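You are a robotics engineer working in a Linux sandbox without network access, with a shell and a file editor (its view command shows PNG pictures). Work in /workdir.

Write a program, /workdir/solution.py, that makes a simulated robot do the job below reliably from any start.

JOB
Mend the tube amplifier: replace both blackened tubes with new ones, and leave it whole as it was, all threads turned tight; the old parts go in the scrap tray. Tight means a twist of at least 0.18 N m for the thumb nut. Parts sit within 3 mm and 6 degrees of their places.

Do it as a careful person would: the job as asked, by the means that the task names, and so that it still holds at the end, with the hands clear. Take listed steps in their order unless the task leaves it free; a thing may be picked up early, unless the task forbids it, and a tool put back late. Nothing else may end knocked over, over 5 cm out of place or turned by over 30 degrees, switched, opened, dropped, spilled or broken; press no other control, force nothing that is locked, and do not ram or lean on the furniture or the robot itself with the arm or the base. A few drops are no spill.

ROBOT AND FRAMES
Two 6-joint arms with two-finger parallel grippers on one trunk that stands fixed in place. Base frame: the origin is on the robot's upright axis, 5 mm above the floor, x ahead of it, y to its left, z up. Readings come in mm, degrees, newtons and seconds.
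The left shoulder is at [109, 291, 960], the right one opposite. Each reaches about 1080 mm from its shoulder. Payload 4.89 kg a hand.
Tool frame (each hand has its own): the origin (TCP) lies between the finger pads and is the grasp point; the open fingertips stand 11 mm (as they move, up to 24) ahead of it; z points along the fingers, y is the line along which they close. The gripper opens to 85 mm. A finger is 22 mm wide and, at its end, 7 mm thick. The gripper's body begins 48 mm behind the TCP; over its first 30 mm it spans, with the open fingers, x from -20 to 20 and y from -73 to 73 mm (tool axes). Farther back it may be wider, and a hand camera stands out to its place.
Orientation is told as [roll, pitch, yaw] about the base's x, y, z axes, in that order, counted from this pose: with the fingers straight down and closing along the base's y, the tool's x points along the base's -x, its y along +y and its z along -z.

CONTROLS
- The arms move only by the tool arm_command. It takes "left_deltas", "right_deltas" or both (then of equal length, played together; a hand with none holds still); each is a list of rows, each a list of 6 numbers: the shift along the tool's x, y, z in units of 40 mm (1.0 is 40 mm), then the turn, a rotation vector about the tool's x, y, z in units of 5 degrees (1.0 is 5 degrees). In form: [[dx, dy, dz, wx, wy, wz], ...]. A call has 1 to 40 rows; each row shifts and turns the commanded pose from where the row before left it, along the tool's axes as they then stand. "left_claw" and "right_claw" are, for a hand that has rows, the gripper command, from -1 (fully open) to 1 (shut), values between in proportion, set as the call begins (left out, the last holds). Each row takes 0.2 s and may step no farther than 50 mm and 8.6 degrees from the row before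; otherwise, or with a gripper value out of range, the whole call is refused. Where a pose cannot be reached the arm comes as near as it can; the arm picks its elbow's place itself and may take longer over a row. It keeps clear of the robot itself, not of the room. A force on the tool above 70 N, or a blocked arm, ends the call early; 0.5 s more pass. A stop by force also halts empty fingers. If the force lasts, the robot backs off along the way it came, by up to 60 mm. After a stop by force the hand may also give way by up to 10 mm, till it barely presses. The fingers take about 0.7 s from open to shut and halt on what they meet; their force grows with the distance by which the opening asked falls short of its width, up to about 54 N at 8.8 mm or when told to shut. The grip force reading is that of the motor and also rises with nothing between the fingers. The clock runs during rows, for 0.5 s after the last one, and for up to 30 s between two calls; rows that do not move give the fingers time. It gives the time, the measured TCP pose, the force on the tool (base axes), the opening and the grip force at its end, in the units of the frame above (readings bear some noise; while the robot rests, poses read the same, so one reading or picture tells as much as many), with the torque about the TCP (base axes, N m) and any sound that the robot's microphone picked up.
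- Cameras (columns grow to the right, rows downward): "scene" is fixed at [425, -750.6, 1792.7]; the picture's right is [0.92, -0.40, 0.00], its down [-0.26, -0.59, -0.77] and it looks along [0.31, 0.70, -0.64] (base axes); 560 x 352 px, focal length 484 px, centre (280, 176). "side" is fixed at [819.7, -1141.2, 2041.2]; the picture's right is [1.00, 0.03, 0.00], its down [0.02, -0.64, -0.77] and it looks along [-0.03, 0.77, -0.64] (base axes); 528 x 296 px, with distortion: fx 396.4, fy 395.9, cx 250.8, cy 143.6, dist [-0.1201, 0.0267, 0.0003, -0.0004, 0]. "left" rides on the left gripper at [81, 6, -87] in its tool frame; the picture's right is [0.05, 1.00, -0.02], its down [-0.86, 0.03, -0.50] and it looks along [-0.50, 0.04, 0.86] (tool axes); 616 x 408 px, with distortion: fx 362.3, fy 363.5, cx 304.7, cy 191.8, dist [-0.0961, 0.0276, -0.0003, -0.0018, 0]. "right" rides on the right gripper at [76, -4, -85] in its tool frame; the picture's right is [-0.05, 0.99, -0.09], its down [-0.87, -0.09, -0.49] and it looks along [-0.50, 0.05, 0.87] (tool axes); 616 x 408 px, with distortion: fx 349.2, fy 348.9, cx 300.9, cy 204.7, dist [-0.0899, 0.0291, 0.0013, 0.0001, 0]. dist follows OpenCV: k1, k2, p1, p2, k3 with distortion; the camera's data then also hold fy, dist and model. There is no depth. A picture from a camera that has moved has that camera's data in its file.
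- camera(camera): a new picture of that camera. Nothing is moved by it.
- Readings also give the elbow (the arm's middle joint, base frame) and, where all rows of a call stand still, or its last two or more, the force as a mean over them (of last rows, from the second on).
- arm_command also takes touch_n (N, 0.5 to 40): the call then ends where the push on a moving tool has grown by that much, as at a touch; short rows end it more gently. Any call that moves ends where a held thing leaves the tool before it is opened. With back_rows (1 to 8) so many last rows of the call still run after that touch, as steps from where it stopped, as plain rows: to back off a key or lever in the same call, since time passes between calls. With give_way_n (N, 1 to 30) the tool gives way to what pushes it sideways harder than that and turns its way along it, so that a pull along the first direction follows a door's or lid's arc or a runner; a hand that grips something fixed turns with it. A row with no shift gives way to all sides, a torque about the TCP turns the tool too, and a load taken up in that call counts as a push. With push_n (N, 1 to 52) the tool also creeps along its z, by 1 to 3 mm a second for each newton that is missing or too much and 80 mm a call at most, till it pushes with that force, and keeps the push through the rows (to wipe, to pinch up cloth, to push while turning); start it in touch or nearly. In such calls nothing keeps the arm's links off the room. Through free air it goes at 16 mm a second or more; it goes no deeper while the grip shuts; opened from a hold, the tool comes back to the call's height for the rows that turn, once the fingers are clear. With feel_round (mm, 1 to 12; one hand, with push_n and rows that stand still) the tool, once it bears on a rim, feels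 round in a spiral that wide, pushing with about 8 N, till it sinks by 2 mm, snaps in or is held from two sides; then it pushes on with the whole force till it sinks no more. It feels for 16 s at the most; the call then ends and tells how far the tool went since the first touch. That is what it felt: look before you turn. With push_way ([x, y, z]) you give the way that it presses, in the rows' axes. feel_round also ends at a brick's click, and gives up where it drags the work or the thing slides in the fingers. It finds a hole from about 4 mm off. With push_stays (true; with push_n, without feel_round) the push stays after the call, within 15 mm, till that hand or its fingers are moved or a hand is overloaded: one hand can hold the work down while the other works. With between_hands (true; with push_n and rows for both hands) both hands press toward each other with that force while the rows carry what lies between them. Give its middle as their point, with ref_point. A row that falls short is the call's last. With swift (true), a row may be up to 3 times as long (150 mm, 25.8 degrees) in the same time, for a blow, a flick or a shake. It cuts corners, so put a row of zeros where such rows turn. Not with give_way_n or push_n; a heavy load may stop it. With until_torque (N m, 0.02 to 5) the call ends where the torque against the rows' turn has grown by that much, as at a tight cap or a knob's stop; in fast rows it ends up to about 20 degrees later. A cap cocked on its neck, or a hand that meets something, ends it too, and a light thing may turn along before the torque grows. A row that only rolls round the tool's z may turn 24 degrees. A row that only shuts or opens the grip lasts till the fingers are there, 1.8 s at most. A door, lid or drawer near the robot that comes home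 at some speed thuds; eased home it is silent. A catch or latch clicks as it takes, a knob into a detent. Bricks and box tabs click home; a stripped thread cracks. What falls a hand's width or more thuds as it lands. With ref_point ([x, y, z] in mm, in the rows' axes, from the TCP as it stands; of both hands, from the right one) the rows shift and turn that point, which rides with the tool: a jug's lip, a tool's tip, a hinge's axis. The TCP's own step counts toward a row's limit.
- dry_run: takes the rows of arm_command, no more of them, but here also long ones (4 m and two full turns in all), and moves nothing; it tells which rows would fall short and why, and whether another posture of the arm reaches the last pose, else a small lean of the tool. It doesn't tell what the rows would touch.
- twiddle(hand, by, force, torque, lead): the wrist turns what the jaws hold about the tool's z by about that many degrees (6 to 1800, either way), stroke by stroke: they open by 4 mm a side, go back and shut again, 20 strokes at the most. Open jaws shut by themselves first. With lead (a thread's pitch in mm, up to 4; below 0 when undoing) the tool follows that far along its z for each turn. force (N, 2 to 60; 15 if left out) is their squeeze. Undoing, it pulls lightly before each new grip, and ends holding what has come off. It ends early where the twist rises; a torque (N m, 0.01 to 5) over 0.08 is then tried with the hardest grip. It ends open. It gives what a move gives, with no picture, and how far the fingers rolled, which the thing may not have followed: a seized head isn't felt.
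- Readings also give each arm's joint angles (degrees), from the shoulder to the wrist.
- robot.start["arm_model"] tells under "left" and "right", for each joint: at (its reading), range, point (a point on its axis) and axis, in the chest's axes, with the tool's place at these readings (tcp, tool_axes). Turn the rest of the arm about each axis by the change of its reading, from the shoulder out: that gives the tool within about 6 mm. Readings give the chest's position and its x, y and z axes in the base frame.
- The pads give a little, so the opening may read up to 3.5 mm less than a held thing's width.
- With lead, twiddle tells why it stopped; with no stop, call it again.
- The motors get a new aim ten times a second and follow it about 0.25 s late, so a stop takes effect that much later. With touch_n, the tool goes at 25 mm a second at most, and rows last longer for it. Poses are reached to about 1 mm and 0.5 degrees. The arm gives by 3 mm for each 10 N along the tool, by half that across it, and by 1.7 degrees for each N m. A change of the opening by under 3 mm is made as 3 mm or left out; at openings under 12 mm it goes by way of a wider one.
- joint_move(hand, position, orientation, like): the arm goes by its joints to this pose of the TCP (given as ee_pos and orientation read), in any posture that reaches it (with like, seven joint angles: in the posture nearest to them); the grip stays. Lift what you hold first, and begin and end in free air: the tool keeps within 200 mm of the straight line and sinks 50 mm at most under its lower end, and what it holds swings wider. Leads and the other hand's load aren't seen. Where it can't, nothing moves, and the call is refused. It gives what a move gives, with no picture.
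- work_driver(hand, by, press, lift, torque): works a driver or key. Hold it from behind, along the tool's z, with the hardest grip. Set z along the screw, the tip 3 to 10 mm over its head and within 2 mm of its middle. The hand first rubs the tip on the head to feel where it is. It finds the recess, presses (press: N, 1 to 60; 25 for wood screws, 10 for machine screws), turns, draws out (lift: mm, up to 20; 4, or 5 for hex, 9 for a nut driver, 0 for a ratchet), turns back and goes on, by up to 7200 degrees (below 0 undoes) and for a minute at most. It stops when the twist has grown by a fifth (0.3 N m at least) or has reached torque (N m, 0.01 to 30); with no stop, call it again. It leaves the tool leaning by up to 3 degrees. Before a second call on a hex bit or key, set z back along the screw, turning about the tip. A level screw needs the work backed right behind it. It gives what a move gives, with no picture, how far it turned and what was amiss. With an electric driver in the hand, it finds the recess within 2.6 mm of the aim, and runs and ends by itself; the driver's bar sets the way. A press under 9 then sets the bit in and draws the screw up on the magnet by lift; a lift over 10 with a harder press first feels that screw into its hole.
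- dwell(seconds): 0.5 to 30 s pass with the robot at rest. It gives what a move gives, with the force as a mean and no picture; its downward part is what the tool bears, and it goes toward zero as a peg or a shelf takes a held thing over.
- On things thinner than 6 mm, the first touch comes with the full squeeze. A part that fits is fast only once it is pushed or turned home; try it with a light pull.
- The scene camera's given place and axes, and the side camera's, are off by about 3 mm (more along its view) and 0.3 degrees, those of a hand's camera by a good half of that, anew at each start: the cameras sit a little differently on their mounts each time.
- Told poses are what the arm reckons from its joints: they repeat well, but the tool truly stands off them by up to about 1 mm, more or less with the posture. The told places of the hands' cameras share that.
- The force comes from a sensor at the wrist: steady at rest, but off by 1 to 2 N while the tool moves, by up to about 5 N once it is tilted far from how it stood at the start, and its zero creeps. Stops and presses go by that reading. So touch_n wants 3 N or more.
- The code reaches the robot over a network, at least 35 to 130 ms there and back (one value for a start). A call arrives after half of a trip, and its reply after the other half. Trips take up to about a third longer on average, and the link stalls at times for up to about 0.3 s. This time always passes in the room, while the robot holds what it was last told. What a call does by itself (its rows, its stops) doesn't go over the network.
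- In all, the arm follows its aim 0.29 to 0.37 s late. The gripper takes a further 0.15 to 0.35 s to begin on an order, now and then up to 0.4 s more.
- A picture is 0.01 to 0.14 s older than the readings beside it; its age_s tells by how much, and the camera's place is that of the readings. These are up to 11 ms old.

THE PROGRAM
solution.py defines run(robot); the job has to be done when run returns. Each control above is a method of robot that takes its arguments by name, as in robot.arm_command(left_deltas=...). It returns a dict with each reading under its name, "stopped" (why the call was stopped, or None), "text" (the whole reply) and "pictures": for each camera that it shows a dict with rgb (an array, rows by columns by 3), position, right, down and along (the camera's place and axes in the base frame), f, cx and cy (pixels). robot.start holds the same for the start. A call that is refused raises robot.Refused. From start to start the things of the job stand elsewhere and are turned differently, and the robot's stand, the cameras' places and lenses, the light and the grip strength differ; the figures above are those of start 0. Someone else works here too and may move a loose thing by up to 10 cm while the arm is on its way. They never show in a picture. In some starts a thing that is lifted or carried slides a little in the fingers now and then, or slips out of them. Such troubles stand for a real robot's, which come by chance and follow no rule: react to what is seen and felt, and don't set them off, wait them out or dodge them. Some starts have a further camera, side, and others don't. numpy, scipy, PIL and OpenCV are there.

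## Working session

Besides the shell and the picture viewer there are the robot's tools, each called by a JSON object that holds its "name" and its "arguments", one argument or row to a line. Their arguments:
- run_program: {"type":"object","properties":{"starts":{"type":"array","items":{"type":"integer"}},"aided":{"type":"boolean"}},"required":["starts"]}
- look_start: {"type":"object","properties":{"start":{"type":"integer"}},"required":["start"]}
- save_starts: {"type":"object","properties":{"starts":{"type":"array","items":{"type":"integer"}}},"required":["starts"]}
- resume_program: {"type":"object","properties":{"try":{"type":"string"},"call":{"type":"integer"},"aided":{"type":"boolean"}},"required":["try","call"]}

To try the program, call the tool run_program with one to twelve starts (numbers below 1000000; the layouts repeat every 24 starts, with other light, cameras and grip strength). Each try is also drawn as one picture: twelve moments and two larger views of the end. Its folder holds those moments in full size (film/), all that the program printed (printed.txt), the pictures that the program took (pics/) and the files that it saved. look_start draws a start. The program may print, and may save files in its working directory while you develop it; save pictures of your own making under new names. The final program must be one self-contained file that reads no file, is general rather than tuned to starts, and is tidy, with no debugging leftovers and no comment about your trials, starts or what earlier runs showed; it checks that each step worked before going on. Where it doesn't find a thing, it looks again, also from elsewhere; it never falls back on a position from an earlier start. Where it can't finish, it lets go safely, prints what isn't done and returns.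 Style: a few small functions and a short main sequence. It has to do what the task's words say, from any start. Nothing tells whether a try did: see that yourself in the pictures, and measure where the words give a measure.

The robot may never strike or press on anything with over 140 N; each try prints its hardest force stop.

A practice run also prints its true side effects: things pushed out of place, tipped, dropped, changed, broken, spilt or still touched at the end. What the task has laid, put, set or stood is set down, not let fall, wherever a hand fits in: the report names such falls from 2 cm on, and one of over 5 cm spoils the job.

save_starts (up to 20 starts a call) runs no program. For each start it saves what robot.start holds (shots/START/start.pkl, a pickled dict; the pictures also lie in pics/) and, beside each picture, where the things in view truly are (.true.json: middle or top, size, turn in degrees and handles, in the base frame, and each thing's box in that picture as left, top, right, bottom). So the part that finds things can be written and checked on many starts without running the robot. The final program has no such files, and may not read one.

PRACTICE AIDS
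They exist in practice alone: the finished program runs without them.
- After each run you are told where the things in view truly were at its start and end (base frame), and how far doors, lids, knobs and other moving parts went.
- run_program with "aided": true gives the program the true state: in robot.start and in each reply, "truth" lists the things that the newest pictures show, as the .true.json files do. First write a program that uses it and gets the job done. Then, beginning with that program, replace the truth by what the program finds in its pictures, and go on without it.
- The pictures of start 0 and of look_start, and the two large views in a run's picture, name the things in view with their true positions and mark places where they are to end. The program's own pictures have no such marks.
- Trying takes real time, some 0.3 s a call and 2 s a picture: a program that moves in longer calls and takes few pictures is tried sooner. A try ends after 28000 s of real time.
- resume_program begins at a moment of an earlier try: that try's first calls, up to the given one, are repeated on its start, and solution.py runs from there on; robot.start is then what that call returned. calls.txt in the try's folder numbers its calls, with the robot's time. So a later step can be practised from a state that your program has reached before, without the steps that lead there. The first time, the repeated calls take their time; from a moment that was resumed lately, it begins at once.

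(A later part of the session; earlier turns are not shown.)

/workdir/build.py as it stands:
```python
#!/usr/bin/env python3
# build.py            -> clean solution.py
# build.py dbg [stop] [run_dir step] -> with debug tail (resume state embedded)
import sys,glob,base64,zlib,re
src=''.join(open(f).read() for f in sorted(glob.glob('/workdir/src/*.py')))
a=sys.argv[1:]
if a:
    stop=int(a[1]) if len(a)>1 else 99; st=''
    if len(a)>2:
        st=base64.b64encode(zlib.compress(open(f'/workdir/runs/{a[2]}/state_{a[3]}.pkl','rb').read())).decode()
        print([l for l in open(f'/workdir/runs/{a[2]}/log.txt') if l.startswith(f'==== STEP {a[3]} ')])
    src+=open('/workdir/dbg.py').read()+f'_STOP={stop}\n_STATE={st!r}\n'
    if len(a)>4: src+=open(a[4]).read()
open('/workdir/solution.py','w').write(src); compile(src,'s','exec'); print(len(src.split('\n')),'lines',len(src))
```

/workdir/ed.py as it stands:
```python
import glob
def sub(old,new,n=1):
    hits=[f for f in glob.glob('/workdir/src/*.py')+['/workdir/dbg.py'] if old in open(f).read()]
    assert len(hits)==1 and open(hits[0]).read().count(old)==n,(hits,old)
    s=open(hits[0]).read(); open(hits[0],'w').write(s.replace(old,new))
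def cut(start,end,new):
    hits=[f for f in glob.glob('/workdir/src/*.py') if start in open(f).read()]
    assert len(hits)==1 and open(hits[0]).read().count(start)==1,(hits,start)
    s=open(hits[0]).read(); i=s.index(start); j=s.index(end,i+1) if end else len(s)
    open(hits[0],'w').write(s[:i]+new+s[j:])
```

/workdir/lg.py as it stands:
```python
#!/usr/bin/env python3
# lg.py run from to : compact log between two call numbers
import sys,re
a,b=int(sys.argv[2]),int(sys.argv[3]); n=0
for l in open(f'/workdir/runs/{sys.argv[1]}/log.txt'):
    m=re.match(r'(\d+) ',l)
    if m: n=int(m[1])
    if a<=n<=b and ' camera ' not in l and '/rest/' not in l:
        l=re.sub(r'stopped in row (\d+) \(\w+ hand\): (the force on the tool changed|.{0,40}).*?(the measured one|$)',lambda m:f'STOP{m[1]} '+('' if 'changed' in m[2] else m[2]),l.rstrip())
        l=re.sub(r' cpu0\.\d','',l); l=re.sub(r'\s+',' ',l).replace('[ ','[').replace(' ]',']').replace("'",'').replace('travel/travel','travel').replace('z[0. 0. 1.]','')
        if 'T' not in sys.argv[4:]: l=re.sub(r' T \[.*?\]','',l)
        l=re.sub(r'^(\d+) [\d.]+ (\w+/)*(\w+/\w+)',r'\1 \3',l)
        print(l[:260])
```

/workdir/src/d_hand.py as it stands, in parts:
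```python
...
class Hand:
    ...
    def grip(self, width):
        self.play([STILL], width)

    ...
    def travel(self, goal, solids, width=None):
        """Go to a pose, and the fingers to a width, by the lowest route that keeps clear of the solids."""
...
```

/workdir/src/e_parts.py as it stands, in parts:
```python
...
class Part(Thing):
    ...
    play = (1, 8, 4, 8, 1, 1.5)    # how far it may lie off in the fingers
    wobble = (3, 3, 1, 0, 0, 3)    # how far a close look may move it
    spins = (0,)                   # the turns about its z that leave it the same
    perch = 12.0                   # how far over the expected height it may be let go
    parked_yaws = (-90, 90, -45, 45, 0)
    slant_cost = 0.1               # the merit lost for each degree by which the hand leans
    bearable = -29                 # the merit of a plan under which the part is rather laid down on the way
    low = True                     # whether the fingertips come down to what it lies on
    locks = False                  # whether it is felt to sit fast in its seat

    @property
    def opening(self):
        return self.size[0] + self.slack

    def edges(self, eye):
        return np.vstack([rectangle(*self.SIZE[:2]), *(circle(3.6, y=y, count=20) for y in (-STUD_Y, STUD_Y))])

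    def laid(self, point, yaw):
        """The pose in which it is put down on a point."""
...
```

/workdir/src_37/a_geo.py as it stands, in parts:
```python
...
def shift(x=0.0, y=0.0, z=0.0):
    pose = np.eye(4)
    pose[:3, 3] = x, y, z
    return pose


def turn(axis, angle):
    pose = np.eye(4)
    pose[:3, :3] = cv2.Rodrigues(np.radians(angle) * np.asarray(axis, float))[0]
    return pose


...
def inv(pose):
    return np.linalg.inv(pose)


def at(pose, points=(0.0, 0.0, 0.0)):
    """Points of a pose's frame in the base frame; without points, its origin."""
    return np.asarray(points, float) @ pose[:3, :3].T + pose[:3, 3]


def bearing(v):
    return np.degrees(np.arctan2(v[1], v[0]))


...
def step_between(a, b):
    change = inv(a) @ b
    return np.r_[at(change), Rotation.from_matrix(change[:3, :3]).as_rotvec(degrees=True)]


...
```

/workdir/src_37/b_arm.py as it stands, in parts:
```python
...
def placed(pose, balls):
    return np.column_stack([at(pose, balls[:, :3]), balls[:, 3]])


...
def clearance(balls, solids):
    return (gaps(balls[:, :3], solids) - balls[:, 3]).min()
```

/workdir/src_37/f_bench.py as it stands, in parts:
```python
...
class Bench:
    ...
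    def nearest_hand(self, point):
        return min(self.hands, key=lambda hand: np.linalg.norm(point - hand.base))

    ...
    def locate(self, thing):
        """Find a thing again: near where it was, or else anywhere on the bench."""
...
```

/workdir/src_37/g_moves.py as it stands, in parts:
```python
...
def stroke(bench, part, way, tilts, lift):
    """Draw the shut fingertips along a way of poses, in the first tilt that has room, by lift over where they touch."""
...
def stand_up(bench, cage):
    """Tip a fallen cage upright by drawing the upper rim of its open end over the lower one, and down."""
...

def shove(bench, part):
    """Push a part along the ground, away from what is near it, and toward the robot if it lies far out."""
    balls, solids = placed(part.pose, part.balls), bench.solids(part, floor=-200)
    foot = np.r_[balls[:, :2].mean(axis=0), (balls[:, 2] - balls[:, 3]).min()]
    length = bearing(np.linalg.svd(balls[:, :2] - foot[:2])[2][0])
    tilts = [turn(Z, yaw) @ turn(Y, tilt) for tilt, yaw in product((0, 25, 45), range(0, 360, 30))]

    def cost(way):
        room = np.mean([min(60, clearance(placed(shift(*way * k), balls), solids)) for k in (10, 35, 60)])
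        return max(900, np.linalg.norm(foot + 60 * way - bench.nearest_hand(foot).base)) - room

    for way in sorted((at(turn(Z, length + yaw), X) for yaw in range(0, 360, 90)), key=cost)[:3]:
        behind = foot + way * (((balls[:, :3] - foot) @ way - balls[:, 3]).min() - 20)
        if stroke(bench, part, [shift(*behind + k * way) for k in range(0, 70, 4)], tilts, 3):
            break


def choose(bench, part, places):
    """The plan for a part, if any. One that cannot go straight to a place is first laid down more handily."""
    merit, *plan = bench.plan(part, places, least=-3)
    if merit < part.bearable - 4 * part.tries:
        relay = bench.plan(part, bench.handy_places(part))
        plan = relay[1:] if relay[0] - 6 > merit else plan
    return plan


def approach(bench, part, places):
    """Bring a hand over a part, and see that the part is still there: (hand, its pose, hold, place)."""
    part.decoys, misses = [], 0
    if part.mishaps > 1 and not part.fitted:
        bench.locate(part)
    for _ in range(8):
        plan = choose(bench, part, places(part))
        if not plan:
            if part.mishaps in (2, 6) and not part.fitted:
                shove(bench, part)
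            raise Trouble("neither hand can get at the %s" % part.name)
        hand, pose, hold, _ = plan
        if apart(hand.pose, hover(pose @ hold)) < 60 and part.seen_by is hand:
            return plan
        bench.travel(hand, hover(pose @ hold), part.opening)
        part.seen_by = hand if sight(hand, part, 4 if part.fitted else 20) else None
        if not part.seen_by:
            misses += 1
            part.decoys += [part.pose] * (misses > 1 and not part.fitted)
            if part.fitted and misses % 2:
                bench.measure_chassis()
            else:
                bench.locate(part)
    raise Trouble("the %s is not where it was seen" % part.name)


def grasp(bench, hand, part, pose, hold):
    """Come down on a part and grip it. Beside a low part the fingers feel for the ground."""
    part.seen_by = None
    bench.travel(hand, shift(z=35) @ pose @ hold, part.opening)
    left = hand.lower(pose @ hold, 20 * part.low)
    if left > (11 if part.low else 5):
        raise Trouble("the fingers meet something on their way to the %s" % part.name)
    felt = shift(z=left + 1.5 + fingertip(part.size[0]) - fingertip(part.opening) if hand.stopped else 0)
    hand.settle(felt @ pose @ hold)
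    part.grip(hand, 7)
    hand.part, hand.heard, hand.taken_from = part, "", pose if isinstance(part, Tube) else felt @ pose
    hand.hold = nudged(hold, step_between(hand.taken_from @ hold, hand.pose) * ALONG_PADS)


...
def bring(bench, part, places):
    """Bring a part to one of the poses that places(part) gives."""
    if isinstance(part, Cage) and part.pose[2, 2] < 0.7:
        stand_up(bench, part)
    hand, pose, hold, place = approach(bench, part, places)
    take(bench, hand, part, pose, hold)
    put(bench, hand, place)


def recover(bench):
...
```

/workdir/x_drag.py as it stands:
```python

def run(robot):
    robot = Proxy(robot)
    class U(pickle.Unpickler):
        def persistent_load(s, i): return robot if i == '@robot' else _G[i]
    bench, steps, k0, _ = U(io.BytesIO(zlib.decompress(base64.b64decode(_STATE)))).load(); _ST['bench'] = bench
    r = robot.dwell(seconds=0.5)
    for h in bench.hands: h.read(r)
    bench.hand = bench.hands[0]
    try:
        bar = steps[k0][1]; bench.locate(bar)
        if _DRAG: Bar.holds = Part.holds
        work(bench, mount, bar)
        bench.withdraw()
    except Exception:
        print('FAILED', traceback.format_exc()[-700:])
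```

```bash
cd /workdir && ./lg.py 037_start130 262 325
```

```text
263 view/travel l 15 W85.0 -> [909.4 261.2 999.] [0.1 0. 41.2] F [-0.5 -2. 0.6] w 85.3 g 0.0
 refit chassis 0.88 [908. 261.7 808.3] y-13.4 
 refit chassis 0.89 [908.8 261.5 808.] y-13.4 
 measure_chassis [908.3 261.6 808.2] y-13.4  cpu1.6
 plan new tube ()
 plan new tube -2.1 right slant 120 take [-26.4 -18.8 33.1] put [-18.8 23.8 -49.8] at [680. -91.5 772.8] y76.6 z[-0.23 -0.97 0.]
266 approach/travel r 16 W36.9 -> [782.6 -135. 847.5] [0.2 32.1 -30.7] F [-0.3 0.3 0.5] w 36.7 g 0.1
 refit new tube 0.93 [796. -142.8 760.9] y-31.5 z[-0.85 0.53 0.06]
 plan new tube -4.5 left slant 35 take [52.3 4.5 170.8] put [16.1 31.5 61.1] at [914.4 286.9 830.1] y-123.4 
269 approach/travel l 23 W36.9 -> [720.5 -101.8 836.5] [-15.6 50.6 135.6] F [1. -2.8 0.2] w 36.4 g 0.1
 refit new tube 0.86 [795. -142.1 763.1] y-29.5 z[-0.86 0.51 0.06]
 plan new tube ()
 plan new tube -2.1 right slant 120 take [-27.6 -19.2 32.1] put [-18.8 23.8 -49.8] at [680. -91.5 772.8] y76.6 z[-0.23 -0.97 0.]
272 approach/travel r 16 W36.9 -> [783.7 -135. 847.] [0. 33.2 -30.6] F [-0.3 0.6 1.2] w 36.7 g 0.1
 refit new tube 0.94 [795.9 -142.4 760.7] y-31.5 z[-0.85 0.53 0.06]
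 plan new tube -4.5 left slant 35 take [52.1 4.4 170.7] put [16.1 31.5 61.1] at [914.4 286.9 830.1] y-123.4 
275 approach/travel l 23 W36.9 -> [721.5 -102.5 837.5] [-15.6 50.4 135.3] F [1.6 -2.8 0.5] w 36.4 g 0.2
 refit new tube 0.86 [795.2 -142. 762.6] y-29.5 z[-0.86 0.51 0.06]
 plan new tube ()
 plan new tube -2.1 right slant 120 take [-27.9 -19.3 32.] put [-18.8 23.8 -49.8] at [680. -91.5 772.8] y76.6 z[-0.23 -0.97 0.]
278 approach/travel r 16 W36.9 -> [783.1 -134.6 846.3] [-0.1 33.4 -30.4] F [-0.6 0.3 0.7] w 36.7 g 0.1
 refit new tube 0.93 [795.6 -142.5 760.7] y-31.6 z[-0.85 0.53 0.06]
 plan new tube -4.4 left slant 35 take [51.8 4.4 170.8] put [16.1 31.5 61.1] at [914.4 286.9 830.1] y-123.4 
281 approach/travel l 23 W36.9 -> [719.9 -103.1 836.9] [-15.5 50. 135.2] F [1.8 -3.1 0.6] w 36.4 g 0.2
 refit new tube 0.88 [795.3 -142.1 762.4] y-29.5 z[-0.86 0.51 0.06]
 plan new tube ()
 plan new tube -2.1 right slant 120 take [-27.7 -19.2 32.1] put [-18.8 23.8 -49.8] at [680. -91.5 772.8] y76.6 z[-0.23 -0.97 0.]
284 approach/travel r 16 W36.9 -> [785.2 -136.1 845.2] [0.1 33.1 -30.5] F [-0.7 0.5 0.9] w 36.7 g 0.0
 refit new tube 0.94 [796.1 -142.5 760.7] y-31.5 z[-0.85 0.53 0.06]
 plan new tube -4.5 left slant 35 take [52.1 4.5 170.8] put [16.1 31.5 61.1] at [914.4 286.9 830.1] y-123.4 
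287 approach/travel l 23 W36.9 -> [719.4 -102.7 835.7] [-15.7 50.4 135.2] F [1.4 -2.9 -0.3] w 36.4 g 0.0
 refit new tube 0.84 [795. -142. 762.8] y-29.5 z[-0.86 0.51 0.06]
## Trying anew, as the new tube is not where it was seen
289 recover/grip l 1 W40.4 -> [719.4 -102.7 835.8] [-15.7 50.4 135.1] F [1.5 -2.8 -0.4] w 40.3 g 0.0
290 rise/move l 4 -> [720. -103.3 880.7] [-15.7 50.4 135.1] F [1.9 -2.8 0.] w 40.3 g 0.0
292 view/travel l 15 W85.0 -> [903.3 276.6 1001.1] [0. 0. -68.6] F [-0.2 -0.8 1.3] w 85.3 g 0.2
294 view/travel l 15 W85.0 -> [908.6 262.5 999.9] [0.1 -0.1 41.7] F [-0.4 -0.6 0.2] w 85.3 g 0.0
 refit chassis 0.89 [907.8 261.9 808.2] y-13.4 
 refit chassis 0.87 [908.5 261.5 807.9] y-13.4 
 measure_chassis [908.1 261.6 807.9] y-13.4  cpu1.5
 plan new tube ()
 plan new tube -2.1 right slant 120 take [-27.8 -19.2 32.] put [-18.8 23.8 -49.8] at [680. -91.5 772.6] y76.6 z[-0.23 -0.97 0.]
297 approach/travel r 16 W36.9 -> [782.8 -134.4 846.8] [0. 33.4 -30.3] F [-0.5 0.4 0.9] w 36.7 g 0.1
 refit new tube 0.93 [795.9 -142.3 760.5] y-31.6 z[-0.85 0.53 0.06]
 plan new tube -4.4 left slant 35 take [51.8 4.6 170.9] put [16.1 31.5 61.1] at [914.2 287. 829.9] y-123.4 
300 approach/travel l 23 W36.9 -> [720.7 -103.7 839.1] [-15.2 50.1 135.5] F [2. -3.4 0.6] w 36.7 g 0.0
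 refit new tube 0.87 [795.4 -142.1 762.3] y-29.4 z[-0.86 0.51 0.06]
 plan new tube ()
 plan new tube -2.1 right slant 120 take [-27.6 -19.2 32.2] put [-18.8 23.8 -49.8] at [680. -91.5 772.6] y76.6 z[-0.23 -0.97 0.]
303 approach/travel r 16 W36.9 -> [783.8 -134.5 845.6] [-0.1 33.1 -30.8] F [-0.7 0.4 1.] w 36.7 g 0.1
 refit new tube 0.91 [795.5 -142.5 760.3] y-31.6 z[-0.85 0.53 0.07]
 plan new tube -4.4 left slant 35 take [51.7 4.5 170.8] put [16.1 31.5 61.1] at [914.2 287. 829.9] y-123.4 
306 approach/travel l 23 W36.9 -> [718.8 -103.8 836.9] [-15.6 50. 135.1] F [1.7 -3.6 0.] w 36.7 g 0.0
 refit new tube 0.86 [795.4 -142. 762.6] y-29.4 z[-0.86 0.51 0.06]
 plan new tube ()
 plan new tube -2.1 right slant 120 take [-27.6 -19.2 32.2] put [-18.8 23.8 -49.8] at [680. -91.5 772.6] y76.6 z[-0.23 -0.97 0.]
309 approach/travel r 16 W36.9 -> [784.4 -135. 845.7] [-0.3 33.1 -30.3] F [-0.5 0.7 1.5] w 36.7 g 0.1
 refit new tube 0.86 [795.9 -142.4 760.4] y-31.6 z[-0.85 0.53 0.07]
 plan new tube -4.4 left slant 35 take [51.7 4.5 170.8] put [16.1 31.5 61.1] at [914.2 287. 829.9] y-123.4 
312 approach/travel l 23 W36.9 -> [720.6 -102.9 836.5] [-15.7 49.9 135.] F [2.3 -2.7 0.2] w 36.7 g 0.0
 refit new tube 0.87 [795.1 -142.1 762.6] y-29.4 z[-0.86 0.51 0.05]
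 plan new tube ()
 plan new tube -2.1 right slant 120 take [-27.5 -19.2 32.3] put [-18.8 23.8 -49.8] at [680. -91.5 772.6] y76.6 z[-0.23 -0.97 0.]
315 approach/travel r 16 W36.9 -> [783. -135.6 845.3] [-0.4 33.2 -30.6] F [-1.2 0.8 0.6] w 36.7 g 0.0
 refit new tube 0.91 [796. -142.3 760.4] y-29.6 z[-0.85 0.52 0.06]
 plan new tube -4.5 left slant 35 take [51.9 4.6 170.9] put [16.1 31.5 61.1] at [914.2 287. 829.9] y-123.4 
318 approach/travel l 23 W36.9 -> [721.7 -102.7 836.6] [-15.6 49.9 135.7] F [1.5 -3.4 0.6] w 36.7 g 0.0
 refit new tube 0.89 [795. -142. 762.8] y-29.6 z[-0.86 0.51 0.06]
## Trying anew, as the new tube is not where it was seen
320 recover/grip l 1 W40.7 -> [721.9 -102.4 836.5] [-15.7 49.9 135.6] F [1.6 -3.4 0.7] w 40.7 g 0.1
321 rise/move l 5 -> [722. -101.2 881.5] [-15.7 49.9 135.6] F [1.7 -3.6 0.5] w 40.7 g 0.3
323 view/travel l 15 W85.0 -> [903.7 278.7 1000.5] [-0.1 0.1 -68.2] F [0.4 -1. 0.7] w 85.3 g 0.0
325 view/travel l 15 W85.0 -> [907.8 262.1 998.8] [-0.1 0.1 41.5] F [0. -1. 0.9] w 85.3 g 0.1
```

```bash
cd /workdir && cat src/a_geo.py src/b_arm.py src/c_pic.py
```

```text
"""Mend the tube amplifier: open it, swap both blackened tubes and close it again.

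Lengths are in mm and angles in degrees.  A pose is a 4 x 4 matrix in the base frame.
"""
from contextlib import suppress
from functools import lru_cache
from itertools import product
from operator import itemgetter

import cv2
import numpy as np
from scipy import ndimage
from scipy.optimize import least_squares
from scipy.spatial.transform import Rotation

X, Y, Z = np.eye(3)


class Trouble(Exception):
    """A step did not work out."""


# ---------------------------------------------------------------- geometry

def unit(v):
    return v / np.linalg.norm(v, axis=-1, keepdims=True)


def shift(x=0.0, y=0.0, z=0.0):
    pose = np.eye(4)
    pose[:3, 3] = x, y, z
    return pose


def turn(axis, angle):
    pose = np.eye(4)
    pose[:3, :3] = cv2.Rodrigues(np.radians(angle) * np.asarray(axis, float))[0]
    return pose


def frame(origin, y, z):
    """The pose at origin with this z axis, and its y axis as near to y as can be."""
    z = unit(z)
    x = unit(np.cross(y, z))
    pose = shift(*origin)
    pose[:3, :3] = np.column_stack([x, np.cross(z, x), z])
    return pose


def level(x, y, z, yaw=0.0):
    return shift(x, y, z) @ turn(Z, yaw)


def inv(pose):
    return np.linalg.inv(pose)


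def at(pose, points=(0.0, 0.0, 0.0)):
    """Points of a pose's frame in the base frame; without points, its origin."""
    return np.asarray(points, float) @ pose[:3, :3].T + pose[:3, 3]


def bearing(v):
    return np.degrees(np.arctan2(v[1], v[0]))


def apart(a, b):
    return np.linalg.norm(at(a) - at(b))


def nudged(pose, step):
    """The pose after a shift (step[:3]) and a turn (step[3:6]) along its own axes."""
    return pose @ shift(*step[:3]) @ turn(step[3:6], 1.0)


def step_between(a, b):
    change = inv(a) @ b
    return np.r_[at(change), Rotation.from_matrix(change[:3, :3]).as_rotvec(degrees=True)]


def straight(start, end, stride):
    """Poses from start to end that lie at most stride and 7 degrees apart."""
    step = step_between(start, end)
    count = int(max(np.linalg.norm(step[:3]) / stride, np.linalg.norm(step[3:]) / 7)) + 1
    return [nudged(start, step * (i + 1) / count) for i in range(count)]


def lattice(*ticks):
    return np.array(list(product(*ticks)), float)


FINGERS_DOWN = turn(Y, 180)

first = itemgetter(0)

# ---------------------------------------------------------------- arm model

ARM_BASE = np.array([60.0, 420.0, 960.0])     # of the left arm; the right one mirrors it
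ARM_LENGTH, WRIST_ASIDE, WRIST_LINK, HAND_LENGTH = 815.0, 134.0, 100.0, 242.2
ROLL_LIMIT = 171.0
MIRROR = {"left": np.eye(4), "right": np.diag([1.0, -1.0, 1.0, 1.0])}


def posture_of(side, pose):
    """A tool pose as (swing of the arm, wrist's reach, wrist's height, pitch, side lean, roll)."""
    pose = MIRROR[side] @ pose @ MIRROR[side]
    wrist = at(pose, [0, 0, -HAND_LENGTH]) - ARM_BASE
    swing = bearing(wrist) + np.degrees(np.arcsin(min(1.0, WRIST_ASIDE / np.hypot(*wrist[:2]))))
    back = turn(Z, -swing)
    local, wrist = back @ pose, at(back, wrist)
    pitch, lean = np.arctan2(local[0, 2], -local[2, 2]), np.arcsin(np.clip(local[1, 2], -1, 1))
    roll = np.arctan2(-local[1, 0], local[1, 1])
    return np.array([swing, wrist[0] - WRIST_LINK * np.cos(pitch), wrist[2] - WRIST_LINK * np.sin(pitch),
                     *np.degrees([pitch, lean, roll])])


def wrist_of(posture):
    swing, reach, height, pitch = posture[:4]
    return level(*ARM_BASE, swing) @ shift(reach, -WRIST_ASIDE, height) @ turn(Y, -pitch)


def pose_of(side, posture):
    hand = wrist_of(posture) @ shift(WRIST_LINK) @ turn(X, posture[4]) @ turn(Z, posture[5])
    return MIRROR[side] @ hand @ FINGERS_DOWN @ shift(z=HAND_LENGTH) @ MIRROR[side]


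def reaches(side, pose):
    reach, height, pitch, lean, roll = posture_of(side, pose)[1:]
    return (250 < np.hypot(reach, height) < ARM_LENGTH and -50 < pitch < 66 and abs(lean) < 62
            and abs(roll) < ROLL_LIMIT)


def fingertip(width):
    """How far the fingertips stand ahead of the TCP at this opening."""
    return np.sqrt(57.5 ** 2 - (width / 2 - 5.5) ** 2) - 33.2


def beads(start, end, radius, count):
    """A row of balls (x, y, z, radius)."""
    return np.linspace([*start, radius], [*end, radius], count)


def placed(pose, balls):
    return np.column_stack([at(pose, balls[:, :3]), balls[:, 3]])


PALM = np.vstack([beads((0, 0, -105), (0, 0, -262), 43, 7), beads((50, 0, -120), (88, 0, -104), 25, 3),
                  beads((0, -45, -75), (0, 45, -75), 21, 6)])


@lru_cache(maxsize=None)
def finger_balls(width):
    """Balls that fill the fingers and their links at this opening, in the tool frame."""
    tip, pad, rows = fingertip(width), width / 2, []
    for x, y in product((-1, 0, 1), (-1, 1)):
        rows += [beads((7.8 * x, y * (pad + 3.4), tip - 3), (7.8 * x, y * (pad + 3.4), tip - 35), 3.4, 7),
                 beads((5 * x, y * (pad + 9), tip - 9), (5 * x, y * (pad + 10.5), tip - 38), 3.7, 6),
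                 beads((6 * x, y * (pad + 12), tip - 45), (6 * x, y * (pad + 19), tip - 48), 7.5, 2),
                 beads((12 * x, y * (pad + 8), tip - 45), (12 * x, y * 14, -75), 7.5, 4),
                 beads((6 * x, y * (pad + 25), tip - 51), (3 * x, y * 62, -76), 8, 4)]
    return np.vstack(rows)


def arm_balls(side, posture):
    """Balls round the wrist and the end of the forearm, with a margin, in the base frame."""
    wrist = wrist_of(posture)
    links = np.vstack([beads((0, 0, 0), (100, 0, 0), 62, 4), beads((0, 0, 0), (0, 135, 0), 63, 5)])
    slope = np.degrees(np.arctan2(posture[2], posture[1])
                       - np.arccos(min(1.0, np.hypot(*posture[1:3]) / ARM_LENGTH)))
    forearm = wrist @ turn(Y, posture[3] - slope)
    return placed(MIRROR[side], np.vstack([placed(wrist, links),
                                           placed(forearm, beads((25, 127, 0), (-245, 127, 0), 61, 9))]))


def block(pose, low, high, radius=0.0):
    """A solid: the box between two corners in a pose's frame, grown by a radius."""
    low, high = np.array(low, float), np.array(high, float)
    return inv(pose @ shift(*(low + high) / 2)), (high - low) / 2, radius


def gaps(points, solids):
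    """How far each point lies from the nearest solid."""
    intos, halves, radii = map(np.array, zip(*solids))
    beyond = np.abs(points @ intos[:, :3, :3].transpose(0, 2, 1) + intos[:, None, :3, 3]) - halves[:, None]
    outside = np.linalg.norm(np.maximum(beyond, 0), axis=2) + np.minimum(beyond.max(axis=2), 0)
    return (outside - radii[:, None]).min(axis=0)


def clearance(balls, solids):
    return (gaps(balls[:, :3], solids) - balls[:, 3]).min()


# ---------------------------------------------------------------- pictures

class Picture:
    """A camera's picture with the geometry to measure in it."""

    def __init__(self, shot):
        self.rgb = cv2.GaussianBlur(np.asarray(shot["rgb"], np.float32), (0, 0), 0.7)
        self.pose = frame(shot["position"], np.array(shot["down"]), np.array(shot["along"]))
        self.focal, self.centre = np.array([shot["f"], shot.get("fy", shot["f"])]), [shot["cx"], shot["cy"]]
        self.dist = shot.get("dist", np.zeros(5))

    def pixels(self, points):
        local = at(inv(self.pose), points)
        depth = np.maximum(local[..., 2], 1.0)
        x, y = local[..., 0] / depth, local[..., 1] / depth
        k1, k2, p1, p2, k3 = self.dist
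        r2 = np.minimum(x * x + y * y, 2.0)
        radial = 1 + r2 * (k1 + r2 * (k2 + r2 * k3)) + np.clip(2 * (p1 * y + p2 * x), -0.1, 0.1)
        return np.stack([x * radial + p2 * r2, y * radial + p1 * r2], axis=-1) * self.focal + self.centre

    def pitch(self, point):
        """The size of a pixel at a point."""
        return np.linalg.norm(point - at(self.pose)) / self.focal[0]

    def sample(self, pixels):
        """The colours at these pixels; NaN where nothing is seen."""
        places = [pixels[..., 1], pixels[..., 0]]
        return np.stack([ndimage.map_coordinates(self.rgb[..., c], places, order=1, cval=np.nan)
                         for c in range(3)], axis=-1)

    def colours(self, points):
        return self.sample(self.pixels(points))

    def plan(self, centre, span, cell):
        """The points of a level square grid round centre, and the colours seen at them."""
        ticks = np.arange(-round(span / cell), round(span / cell) + 1) * cell
        grid = np.stack(np.meshgrid(ticks, ticks, [0.0], indexing="ij"), axis=-1)[:, :, 0] + centre
        return grid, self.colours(grid)

    def blot(self, balls):
        """Leave out what these balls cover."""
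        for ball, pixel in zip(balls, self.pixels(balls[:, :3])):
            if np.abs(pixel).max() < 2000:
                radius = int((ball[3] + 1.5) / self.pitch(ball[:3]))
                cv2.circle(self.rgb, pixel.astype(int).tolist(), radius, [np.nan] * 3, -1)


def triangulate(pictures, sightings):
    """The point where the lines of sight meet; sightings holds a point on each of them."""
    eyes = np.array([at(picture.pose) for picture in pictures])
    across = [np.eye(3) - np.outer(ray, ray) for ray in unit(sightings - eyes)]
    return np.linalg.solve(sum(across), sum(a @ eye for a, eye in zip(across, eyes)))


def darkness(rgb):
    return -np.log(np.clip(rgb.mean(axis=-1), 60, 170))


def blueness(rgb):
    return np.log((rgb[..., 2] + 15) / (rgb[..., :2].mean(axis=-1) + 15))


def redness(rgb):
    return np.log((rgb[..., 0] + 20) / (rgb[..., 1] + 20))


def blur(values, sigma):
    """A Gaussian mean that leaves out NaN."""
    known = np.isfinite(values)
    total, weight = (cv2.GaussianBlur(a.astype(np.float32), (0, 0), sigma) for a in (np.nan_to_num(values), known))
    return np.where(known, total / np.maximum(weight, 1e-6), np.nan)


def spots(picture, centre, span, radius, feature, count):
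    """The places at centre's height where a patch of this radius stands out most by a feature."""
    grid, rgb = picture.plan(centre, span, radius / 6)
    excess = np.nan_to_num(blur(feature(rgb), 3.2) - blur(feature(rgb), 7.0))
    peaks = (excess == ndimage.maximum_filter(excess, 11)) & (excess > 0.03)
    return grid[peaks][np.argsort(-excess[peaks])[:count]]


def contrast(picture, values, bodies, margin):
    """How clearly the silhouette of some convex bodies stands out in a picture's values from a margin round it."""
    outlines = [picture.pixels(body) for body in bodies]
    rim, corners = int(margin / picture.pitch(bodies[0][0])) + 2, np.vstack(outlines)
    box = [corners.min(axis=0) - rim - 1, corners.max(axis=0) + rim + 2]
    low, high = np.clip(box, 0, values.shape[::-1]).astype(int)
    share = min(1.0, np.prod(high - low) / np.prod(np.ptp(corners, axis=0) + 2 * rim))
    if share < 0.3:
        return 0.0
    values = values[low[1]:high[1], low[0]:high[0]]
    inside = np.zeros(values.shape, np.uint8)
    for outline in outlines:
        cv2.fillConvexPoly(inside, cv2.convexHull(((outline - low) * 16).astype(np.int32)), 1, shift=4)
    around = cv2.dilate(inside, np.ones((2 * rim + 1,) * 2, np.uint8)) - inside
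    means, spreads = np.transpose([np.ravel(cv2.meanStdDev(values, mask=mask)) for mask in (inside, around)])
    return share * around.any() * max(0.0, means[0] - means[1]) / np.sqrt(spreads @ spreads + 0.02)


def climb(merit, pose, stride, angle):
    """Improve a level pose by ever smaller shifts and turns: (merit, pose)."""
    best, steps = merit(pose), np.diag([stride] * 3 + [angle] * 3)[[0, 1, 5]]
    for size in (1, 0.5, 0.25, 0.12):
        before = None
        while best != before:
            before = best
            for step in np.vstack([steps, -steps]) * size:
                best, pose = max((best, pose), (merit(nudged(pose, step)), nudged(pose, step)), key=first)
    return best, pose


# ---------------------------------------------------------------- outlines

# An outline is an array of short strokes (n x 2 points) that lie along a thing's edges.

def line(start, end, count):
    points = np.linspace(start, end, count + 1)
    return np.stack([points[:-1], points[1:]], axis=1)


def circle(radius, z=0.0, y=0.0, count=24):
    angles, radius = line(0, 2 * np.pi, count), radius / np.cos(np.pi / count)
    return np.stack([radius * np.cos(angles), radius * np.sin(angles) + y, np.full_like(angles, z)], axis=-1)


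def rectangle(width, length, corner=4.0):
    x, y = width / 2, length / 2
    half = np.vstack([line((x, corner - y, 0), (x, y - corner, 0), int(length / 6)),
                      line((corner - x, y, 0), (x - corner, y, 0), int(width / 3))])
    return np.vstack([half, -half])


def near_half(eye, rim):
    return rim[unit(rim.mean(axis=1)[:, :2]) @ eye[:2] > 0.15 * np.hypot(*eye[:2])]


def flanks(eye, radius, low, high, count, y=0.0):
    """The sides of an upright cylinder as seen from a point."""
    x = radius * min(0.9, radius / np.hypot(eye[0], eye[1] - y))
    side = line((x, np.sqrt(radius ** 2 - x ** 2), low), (x, np.sqrt(radius ** 2 - x ** 2), high), count)
    return at(level(0, y, 0, bearing(eye - y * Y)), np.vstack([side, side * [1, -1, 1]]))


def sweep(picture, outline_from, pose, span, turns=(0,)):
    """The level shift (up to span) and the turn that lay an outline best on a picture's edges: (merit, pose).

    outline_from(eye) gives the outline in its own frame as it is seen from a point.
    """
    eye, centre = at(picture.pose), at(pose)
    cell = max(picture.pitch(centre), span / 130)
    poses = [shift(*centre) @ turn(Z, angle) @ shift(*-centre) @ pose for angle in turns]
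    rays = [at(p, outline_from(at(inv(p), eye))) - eye for p in poses]
    flats = [(eye - centre + ray * (centre - eye)[2] / ray[..., 2:])[..., :2] / cell for ray in rays]
    rim, reach = min(400, int(np.abs(np.vstack(flats)).max()) + 1), int(span / cell)
    slopes = np.gradient(np.sqrt(picture.plan(centre, (rim + reach) * cell, cell)[1]), axis=(0, 1))
    edges = np.array([np.linalg.norm(slopes[1] * np.cos(a) - slopes[0] * np.sin(a), axis=-1)
                      for a in np.radians(range(0, 180, 15))], np.float32)
    edges = ndimage.gaussian_filter(np.sqrt(np.minimum(np.nan_to_num(edges), 1.2)), (0, 0.8, 0.8))
    edges -= 0.7 * edges.mean(axis=0)
    found = []
    for turned, flat in zip(poses, flats):
        ways = np.round(bearing((flat[:, 1] - flat[:, 0]).T) / 15).astype(int) % 12
        cells = np.clip(np.round(flat.mean(axis=1)).astype(int) + rim, 0, 2 * rim)
        merit = sum(edges[way, i:i + 2 * reach + 1, j:j + 2 * reach + 1] for way, (i, j) in zip(ways, cells))
        best = np.array(np.unravel_index(merit.argmax(), merit.shape))
        found.append((merit.max() / len(flat), shift(*(best - reach) * cell) @ turned))
    return max(found, key=first)


def nearest_edges(picture, outline, reach):
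    """For each stroke the best edge within reach: its pixel, its normal and a weight, NaN where it is not in view."""
    ends = picture.pixels(outline)
    middles, normals = ends.mean(axis=1), unit((ends[:, 1] - ends[:, 0])[:, ::-1] * [1, -1] + 1e-9)
    span = max(2.5, reach / picture.pitch(outline.mean(axis=(0, 1))))
    offsets = np.arange(-int(4 * span) - 4, int(4 * span) + 5) / 4
    light = picture.sample(middles[:, None] + offsets[:, None] * normals[:, None]) ** 2
    tones = light / (light.mean(axis=1, keepdims=True) + 100) ** 0.75 / 4
    strength = ndimage.gaussian_filter1d(np.linalg.norm(tones[:, 8:] - tones[:, :-8], axis=-1), 1.5, axis=1)
    peaks = (strength[:, 1:-1] > strength[:, :-2]) & (strength[:, 1:-1] >= strength[:, 2:])
    merit = peaks * np.sqrt(strength[:, 1:-1]) * np.exp(-0.7 * (offsets[5:-5] / span) ** 2)
    pixels = middles + offsets[5:-5][merit.argmax(axis=1), None] * normals
    return pixels, normals, np.clip((merit.max(axis=1) - 0.45) / 0.7, 0, 1)


def fit(pictures, outline_from, pose, give, reaches=(2.5, 2.0, 1.2, 0.8), in_view=0.7):
    """Fit a pose to the edges in the pictures: (share of the outline that lies on edges, pose).

    give tells how far the pose may be off along and about each of its axes, in_view how much of it should show.
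    """
    start, values = pose, np.zeros(6)
    for reach in reaches:
        outlines = [outline_from(at(inv(pose), at(picture.pose))) for picture in pictures]
        pixels, normals, weights = map(np.concatenate, zip(*(
            nearest_edges(picture, at(pose, outline), reach) for picture, outline in zip(pictures, outlines))))

        def misses(v):
            drawn = [picture.pixels(at(nudged(start, v * give), outline.mean(axis=1)))
                     for picture, outline in zip(pictures, outlines)]
            return ((np.vstack(drawn) - pixels) * normals).sum(axis=1)

        values = least_squares(lambda v: np.r_[misses(v) * np.nan_to_num(weights), np.tile(v, 16) / 2], values,
                               loss="cauchy", f_scale=reach).x
        pose = nudged(start, values * give)
    hits = (np.abs(misses(values)) < 1.3) * np.nan_to_num(weights)
    return hits.sum() / max(np.isfinite(weights).sum(), in_view * len(weights)), pose
```

```bash
cd /workdir && diff -r src src_37 && python - <<'E'
from ed import *
cut('def shove(bench, part):','def choose(', '''def shove(bench, part, by_end=False):
    """Push a part along the ground, away from what is near it, and toward the robot if it lies far out.

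    By an end it is also steered outward, which takes it off the edge of the mat if it lies against that.
    """
    balls, solids = placed(part.pose, part.balls), bench.solids(part, floor=-200)
    foot = np.r_[balls[:, :2].mean(axis=0), (balls[:, 2] - balls[:, 3]).min()]
    length = bearing(np.linalg.svd(balls[:, :2] - foot[:2])[2][0])
    tilts = [turn(Z, yaw) @ turn(Y, tilt) for tilt, yaw in product((0, 25, 45), length + np.arange(0, 360, 30))]

    def cost(way):
        room = np.mean([min(60, clearance(placed(shift(*way * k), balls), solids)) for k in (10, 35, 60)])
        return max(900, np.linalg.norm(foot + 60 * way - bench.nearest_hand(foot).base)) - room

    for way in sorted((at(turn(Z, length + yaw), X) for yaw in range(0, 360, 180 if by_end else 90)), key=cost)[:3]:
        behind = foot + way * (((balls[:, :3] - foot) @ way - balls[:, 3]).min() - 20)
        outward = by_end * np.cross(way, Z) * np.sign(np.cross(way, Z) @ (foot - at(bench.chassis.pose)))
        tips = [shift(*behind + k * way + max(6, 0.6 * k) * outward) for k in range(0, 70, 4)]
        if stroke(bench, part, tips, tilts, 3):
            break


''')
sub('''    for _ in range(8):
        plan = choose(''','''    for looks in range(8):
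        plan = choose(''')
sub('''        hand, pose, hold, _ = plan
        if apart''','''        (hand, pose, hold, place), believed = plan, part.pose
        if apart''')
sub('''        if not part.seen_by:
            misses += 1''','''        if part.seen_by and looks > 1 and np.abs(step_between(believed, part.pose)).max() < 5:
            return hand, part.pose @ inv(believed) @ pose, hold, place
        if not part.seen_by:
            misses += 1''')
sub('''    part.seen_by = None
    bench.travel(hand, shift(z=35)''','''    part.seen_by, part.fumbles = None, part.fumbles + 1
    bench.travel(hand, shift(z=35)''')
sub('''    part.grip(hand, 7)
    hand.part''','''    part.grip(hand, 7)
    part.fumbles = 0
    hand.part''')
sub('''    locks = False                  # whether it is felt to sit fast in its seat
''','''    locks = False                  # whether it is felt to sit fast in its seat
    fumbles = 0                    # how many grasps in a row have failed
''')
sub('''        stand_up(bench, part)
    hand, pose''','''        stand_up(bench, part)
    if isinstance(part, Bar) and part.fumbles > 1 and not part.fitted:
        part.fumbles = 0
        bench.locate(part)
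        shove(bench, part, by_end=True)
    hand, pose''')
E
sed -e 's/work(bench, mount, bar)/work(bench, park, bar)/' -e '/_DRAG/d' x_drag.py > x_park.py
./build.py dbg 4 037_start132 3 x_park.py; sed -n 153,157p runs/037_start132/calls.txt | cut -c1-200
```

```text
['==== STEP 3 park retainer bar call 145 t 339.8\n']
1700 lines 92784
153 358.1 s arm_command
154 359.6 s arm_command
155 361.0 s arm_command
156 364.3 s arm_command
157 364.4 s camera
```

```bash
cd /workdir && sed -i 's/bar = steps\[k0\]\[1\]; bench.locate(bar)/bar = steps[k0][1]; bar.fitted = False; bar.pose = level(886, 517, 752, 4); bench.locate(bar)/' x_park.py && ./build.py dbg 4 037_start132 3 x_park.py
```

```text
['==== STEP 3 park retainer bar call 145 t 339.8\n']
1700 lines 92840
```

{"name": "resume_program", "arguments": {
  "try": "037_start132",
  "call": 185,
  "aided": true
}}

```text
start 132: the program ran to its end; ended at 718 s after 129 calls; force stops 0; side effects: none; picture: runs/038_start132/film.png
truly, at the start (base frame, mm): tube cage middle [764.0, 325.0, 854.0], turned -89.0 degrees; red-based tube middle [890.0, 145.0, 764.0], turned -113.0 degrees; red-based tube middle [865.0, 46.0, 765.0], turned 95.0 degrees; thumb nut middle [763.0, 386.0, 914.0], turned 17.0 degrees; thumb nut middle [765.0, 264.0, 914.0], turned -89.0 degrees; blackened tube middle [764.0, 351.0, 846.0], turned -89.0 degrees; blackened tube middle [764.0, 298.0, 846.0], turned -89.0 degrees; scrap tray top [696.0, 122.0, 754.0], turned 68.0 degrees; amplifier chassis middle [757.0, 364.0, 834.0], turned -89.0 degrees
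truly, at the end (base frame, mm): tube retainer middle [716.0, 547.0, 755.0], turned 1.0 degrees; tube cage middle [734.0, 781.0, 794.0], turned -179.0 degrees; red-based tube middle [890.0, 145.0, 764.0], turned -113.0 degrees; red-based tube middle [865.0, 46.0, 765.0], turned 104.0 degrees; thumb nut middle [681.0, 601.0, 756.0], turned -30.0 degrees; thumb nut middle [753.0, 601.0, 756.0], turned -125.0 degrees; blackened tube middle [763.0, 351.0, 846.0], turned -89.0 degrees; blackened tube middle [764.0, 298.0, 846.0], turned -89.0 degrees; scrap tray top [696.0, 122.0, 754.0], turned 68.0 degrees
[11 452s] Trying anew, as the fingers have missed the retainer bar
[22 474s] Trying anew, as the fingers have missed the retainer bar
[43 519s] Trying anew, as the fingers have missed the retainer bar
[55 546s] Trying anew, as the fingers have missed the retainer bar
[74 600s] Trying anew, as the fingers have missed the retainer bar
[86 624s] Trying anew, as the fingers have missed the retainer bar
[107 673s] Trying anew, as the fingers have missed the retainer bar
```

```bash
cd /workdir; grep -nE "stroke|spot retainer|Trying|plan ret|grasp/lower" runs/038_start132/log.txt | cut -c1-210
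```

```text
4:    spot retainer bar 1.00 [886.8 517.2 751.5] y4.4 z[ 0. -0.  1.] cpu2.9
6:    plan retainer bar -3.1 left slant 0 take [ 0.   0.2 78.5] put [ 0.   0.  66.8] at [914.  655.  759.6] y0.9 z[0. 0. 1.] cpu0.1
10:    plan retainer bar -3.1 left slant 0 take [ 0.   0.2 78.3] put [ 0.   0.  66.8] at [914.  655.  759.6] y0.9 z[0. 0. 1.] cpu0.1
12:7 447.6 park/take/grasp/lower l 25  {'touch_n': 4} -> [887.  518.2 772.9] [ 0.1 -0.1 94.4] F [-0.1  0.3  1.1] T [-0.06, 0.01, 0.02] w 33.6 g 0.3 stopped in row 10 (left hand): the force on the tool changed b
17:## Trying anew, as the fingers have missed the retainer bar
21:    plan retainer bar -3.1 left slant 0 take [ 0.   0.2 78.3] put [ 0.   0.  66.8] at [914.  655.  759.6] y0.9 z[0. 0. 1.] cpu0.1
25:    plan retainer bar -3.1 left slant 0 take [ 0.   0.2 78.4] put [ 0.   0.  66.8] at [914.  655.  759.6] y0.9 z[0. 0. 1.] cpu0.1
27:18 468.6 park/take/grasp/lower l 24  {'touch_n': 4} -> [887.1 517.6 772.8] [ 0.5  0.  94.5] F [-0.1  0.5  1.4] T [-0.08, -0.01, 0.02] w 33.6 g 0.0 stopped in row 9 (left hand): the force on the tool changed 
32:## Trying anew, as the fingers have missed the retainer bar
38:    spot retainer bar 0.97 [887.5 517.7 752.2] y4.3 z[-0.    0.01  1.  ] cpu3.0
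40:28 490.0 shove/stroke/travel/travel l 6 W0.0  -> [900.  425.9 794.4] [ 0.   0.2 94.1] F [0.  0.2 0.3] T [-0.04, 0.0, 0.03] w 0.0 g 36.2  
41:29 493.1 park/shove/stroke/lower l 18  {'touch_n': 4} -> [900.5 427.  765. ] [ 0.   0.2 94.6] F [0.2 0.7 0.9] T [-0.09, 0.01, 0.03] w 0.0 g 35.9 stopped in row 12 (left hand): the force on the tool changed b
42:30 497.6 work/park/shove/stroke l 19  {'touch_n': 25} -> [930.2 496.7 767.7] [-0.2 -0.2 94.1] F [-0.6 -0.3 -0.2] T [0.02, -0.1, 0.01] w 0.0 g 35.7  
43:31 499.1 shove/stroke/rise/move l 4   -> [930.4 496.7 797.7] [-0.2 -0.2 94.1] F [ 0.2  0.1 -0.6] T [-0.02, 0.02, 0.0] w 0.0 g 35.9  
45:33 stroke/locate/view/look camera left
46:    spot retainer bar 0.98 [888.2 551.4 751.9] y7.7 z[-0.    0.01  1.  ] cpu2.8
50:    spot retainer bar 0.91 [888.4 551.3 752.4] y7.7 z[-0.    0.01  1.  ] cpu2.7
52:    plan retainer bar -3.4 left slant 0 take [ 0.1 -0.4 79.4] put [ 0.   0.  66.8] at [914.  655.  759.6] y0.9 z[0. 0. 1.] cpu0.0
56:    plan retainer bar -3.4 left slant 0 take [ 0.1 -0.4 79.4] put [ 0.   0.  66.8] at [914.  655.  759.6] y0.9 z[0. 0. 1.] cpu0.0
58:39 514.1 park/take/grasp/lower l 24  {'touch_n': 4} -> [888.  551.4 772.9] [ 0.   0.3 97.6] F [0.2 0.5 1.7] T [-0.07, 0.02, 0.02] w 34.1 g 0.4 stopped in row 9 (left hand): the force on the tool changed by a
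63:## Trying anew, as the fingers have missed the retainer bar
69:    spot retainer bar 0.98 [888.2 551.8 751.3] y7.7 z[-0.    0.01  1.  ] cpu2.8
71:    plan retainer bar -3.4 left slant 0 take [   0.2   -0.4 -100.6] put [  -0.    -0.  -112.2] at [914.  637.  759.6] y0.9 z[0. 0. 1.] cpu0.1
75:    plan retainer bar -3.4 left slant 0 take [   0.2   -0.4 -100.6] put [  -0.    -0.  -112.2] at [914.  637.  759.6] y0.9 z[0. 0. 1.] cpu0.1
77:52 542.5 park/take/grasp/lower l 24  {'touch_n': 4} -> [887.5 550.5 772.9] [ -0.1  -0.6 -82.3] F [0.8 0.  1.1] T [-0.01, 0.06, 0.02] w 33.1 g 0.0 stopped in row 8 (left hand): the force on the tool changed b
81:## Trying anew, as the fingers have missed the retainer bar
87:    spot retainer bar 0.95 [887.7 551.7 751.8] y7.8 z[ 0.   -0.01  1.  ] cpu2.9
89:61 566.4 shove/stroke/travel/travel l 25 W0.0  -> [907.8 460.8 794.2] [-0.2 -0.2 97.6] F [-0.4  0.3  0.3] T [-0.05, -0.06, 0.01] w 0.0 g 51.1  
90:62 569.1 park/shove/stroke/lower l 17  {'touch_n': 4} -> [906.4 461.2 764.8] [ 0.   0.3 98.1] F [0.4 0.7 1.2] T [-0.12, 0.08, 0.01] w 0.0 g 51.1 stopped in row 11 (left hand): the force on the tool changed b
91:63 573.6 work/park/shove/stroke l 19  {'touch_n': 25} -> [931.2 533.5 767.6] [-0.1  0.  97.7] F [-0.4 -0.2 -0.1] T [0.01, -0.07, 0.01] w 0.0 g 51.3  
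92:64 575.2 shove/stroke/rise/move l 4   -> [931.4 533.7 797.8] [-0.1  0.  97.7] F [ 0.   0.2 -0.3] T [-0.04, -0.02, 0.0] w 0.0 g 51.3  
94:66 stroke/locate/view/look camera left
95:    spot retainer bar 0.92 [889.3 589.4 751.7] y10.8 z[ 0.   -0.01  1.  ] cpu2.7
99:    spot retainer bar 0.94 [889.4 589.3 752.8] y10.7 z[ 0.01 -0.02  1.  ] cpu2.6
101:    plan retainer bar -4.3 left slant 15 take [ 1.2 16.2 84.9] put [ 13.7  -6.3 -24.2] at [698.  547.  759.6] y-89.1 z[0. 0. 1.] cpu0.0
105:    plan retainer bar -4.4 left slant 15 take [ 1.1 16.2 85.2] put [ 13.7  -6.3 -24.2] at [698.  547.  759.6] y-89.1 z[0. 0. 1.] cpu0.0
107:72 597.8 park/take/grasp/lower l 24  {'touch_n': 4} -> [891.1 579.7 774.8] [  0.1 -16.2 100.8] F [0.4 0.  1.3] T [0.0, 0.0, 0.04] w 34.3 g 0.1 stopped in row 9 (left hand): the force on the tool changed by 
110:## Trying anew, as the fingers have missed the retainer bar
116:    spot retainer bar 0.94 [887.6 589.4 752.4] y9.3 z[ 0.01 -0.02  1.  ] cpu2.5
118:    plan retainer bar -4.9 left slant 15 take [  1.6  16.2 -96.5] put [ 13.7  -6.3 155.8] at [698.  547.  759.6] y-89.1 z[0. 0. 1.] cpu0.1
122:    plan retainer bar -4.9 left slant 15 take [  1.5  16.2 -96.4] put [ 13.7  -6.3 155.8] at [698.  547.  759.6] y-89.1 z[0. 0. 1.] cpu0.0
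124:83 620.3 park/take/grasp/lower l 25  {'touch_n': 4} -> [889.1 581.7 774.6] [ -0.6  16.2 -80.5] F [0.  0.4 1. ] T [-0.07, 0.0, 0.04] w 34.1 g 0.0 stopped in row 10 (left hand): the force on the tool changed 
128:## Trying anew, as the fingers have missed the retainer bar
134:    spot retainer bar 1.00 [887.9 588.5 751.7] y9.7 z[ 0.   -0.01  1.  ] cpu2.4
136:92 641.0 shove/stroke/travel/travel l 14 W0.0  -> [877.5 680.4 794.5] [ 0.3 -0.2 99.8] F [0.1 0.6 0.2] T [-0.11, -0.02, 0.02] w 0.0 g 51.7  
137:93 644.2 park/shove/stroke/lower l 18  {'touch_n': 4} -> [877.7 680.4 764.7] [-0.2  0.  99.7] F [0.7 0.1 1.2] T [-0.02, 0.07, 0.04] w 0.0 g 51.1 stopped in row 13 (left hand): the force on the tool changed 
138:94 648.7 work/park/shove/stroke l 19  {'touch_n': 25} -> [924.7 619.7 768. ] [-0.2  0.  99.7] F [-0.2  0.7 -0.4] T [-0.12, -0.04, 0.01] w 0.0 g 51.4  
139:95 650.3 shove/stroke/rise/move l 4   -> [925.  619.9 797.3] [-0.2  0.  99.7] F [ 0.2  0.1 -0.7] T [-0.03, 0.01, 0.01] w 0.0 g 51.9  
141:97 stroke/locate/view/look camera left
142:    spot retainer bar 1.00 [893.4 556.2 752.1] y3.7 z[ 0.   -0.02  1.  ] cpu2.6
146:    spot retainer bar 1.00 [893.4 556.  751.1] y3.5 z[-0.   -0.01  1.  ] cpu2.5
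148:    plan retainer bar -6.3 left slant 0 take [ 0.2  0.6 75.2] put [ 0.   0.  66.8] at [914.  655.  759.6] y0.9 z[0. 0. 1.] cpu0.0
152:    plan retainer bar -6.3 left slant 0 take [ 0.2  0.6 74.9] put [ 0.   0.  66.8] at [914.  655.  759.6] y0.9 z[0. 0. 1.] cpu0.0
154:103 668.0 park/take/grasp/lower l 24  {'touch_n': 4} -> [894.7 556.  771.4] [-0.1 -0.6 93. ] F [ 1.5  0.7 -0.6] T [-0.09, -0.12, 0.03] w 34.1 g 0.0 stopped in row 9 (left hand): the force on the tool change
159:## Trying anew, as the fingers have missed the retainer bar
165:    spot retainer bar 1.00 [894.6 556.2 752. ] y3.2 z[-0.   -0.01  1.  ] cpu2.8
167:    plan retainer bar -5.1 left slant 28 take [ -11.6  -25.3 -115.8] put [ 25.4 -12.1 -23.9] at [716.  547.  759.6] y90.9 z[0. 0. 1.] cpu0.0
171:    plan retainer bar -5.2 left slant 28 take [ -11.7  -25.2 -116.1] put [ 25.4 -12.1 -23.9] at [716.  547.  759.6] y90.9 z[0. 0. 1.] cpu0.0
173:116 695.3 park/take/grasp/lower l 25  {'touch_n': 4} -> [893.7 568.4 768.5] [ -0.3 -27.7 -86.7] F [1.8 1.  0.3] T [-0.19, 0.09, -0.06] w 33.1 g 0.1 stopped in row 14 (left hand): the force on the tool chang
```

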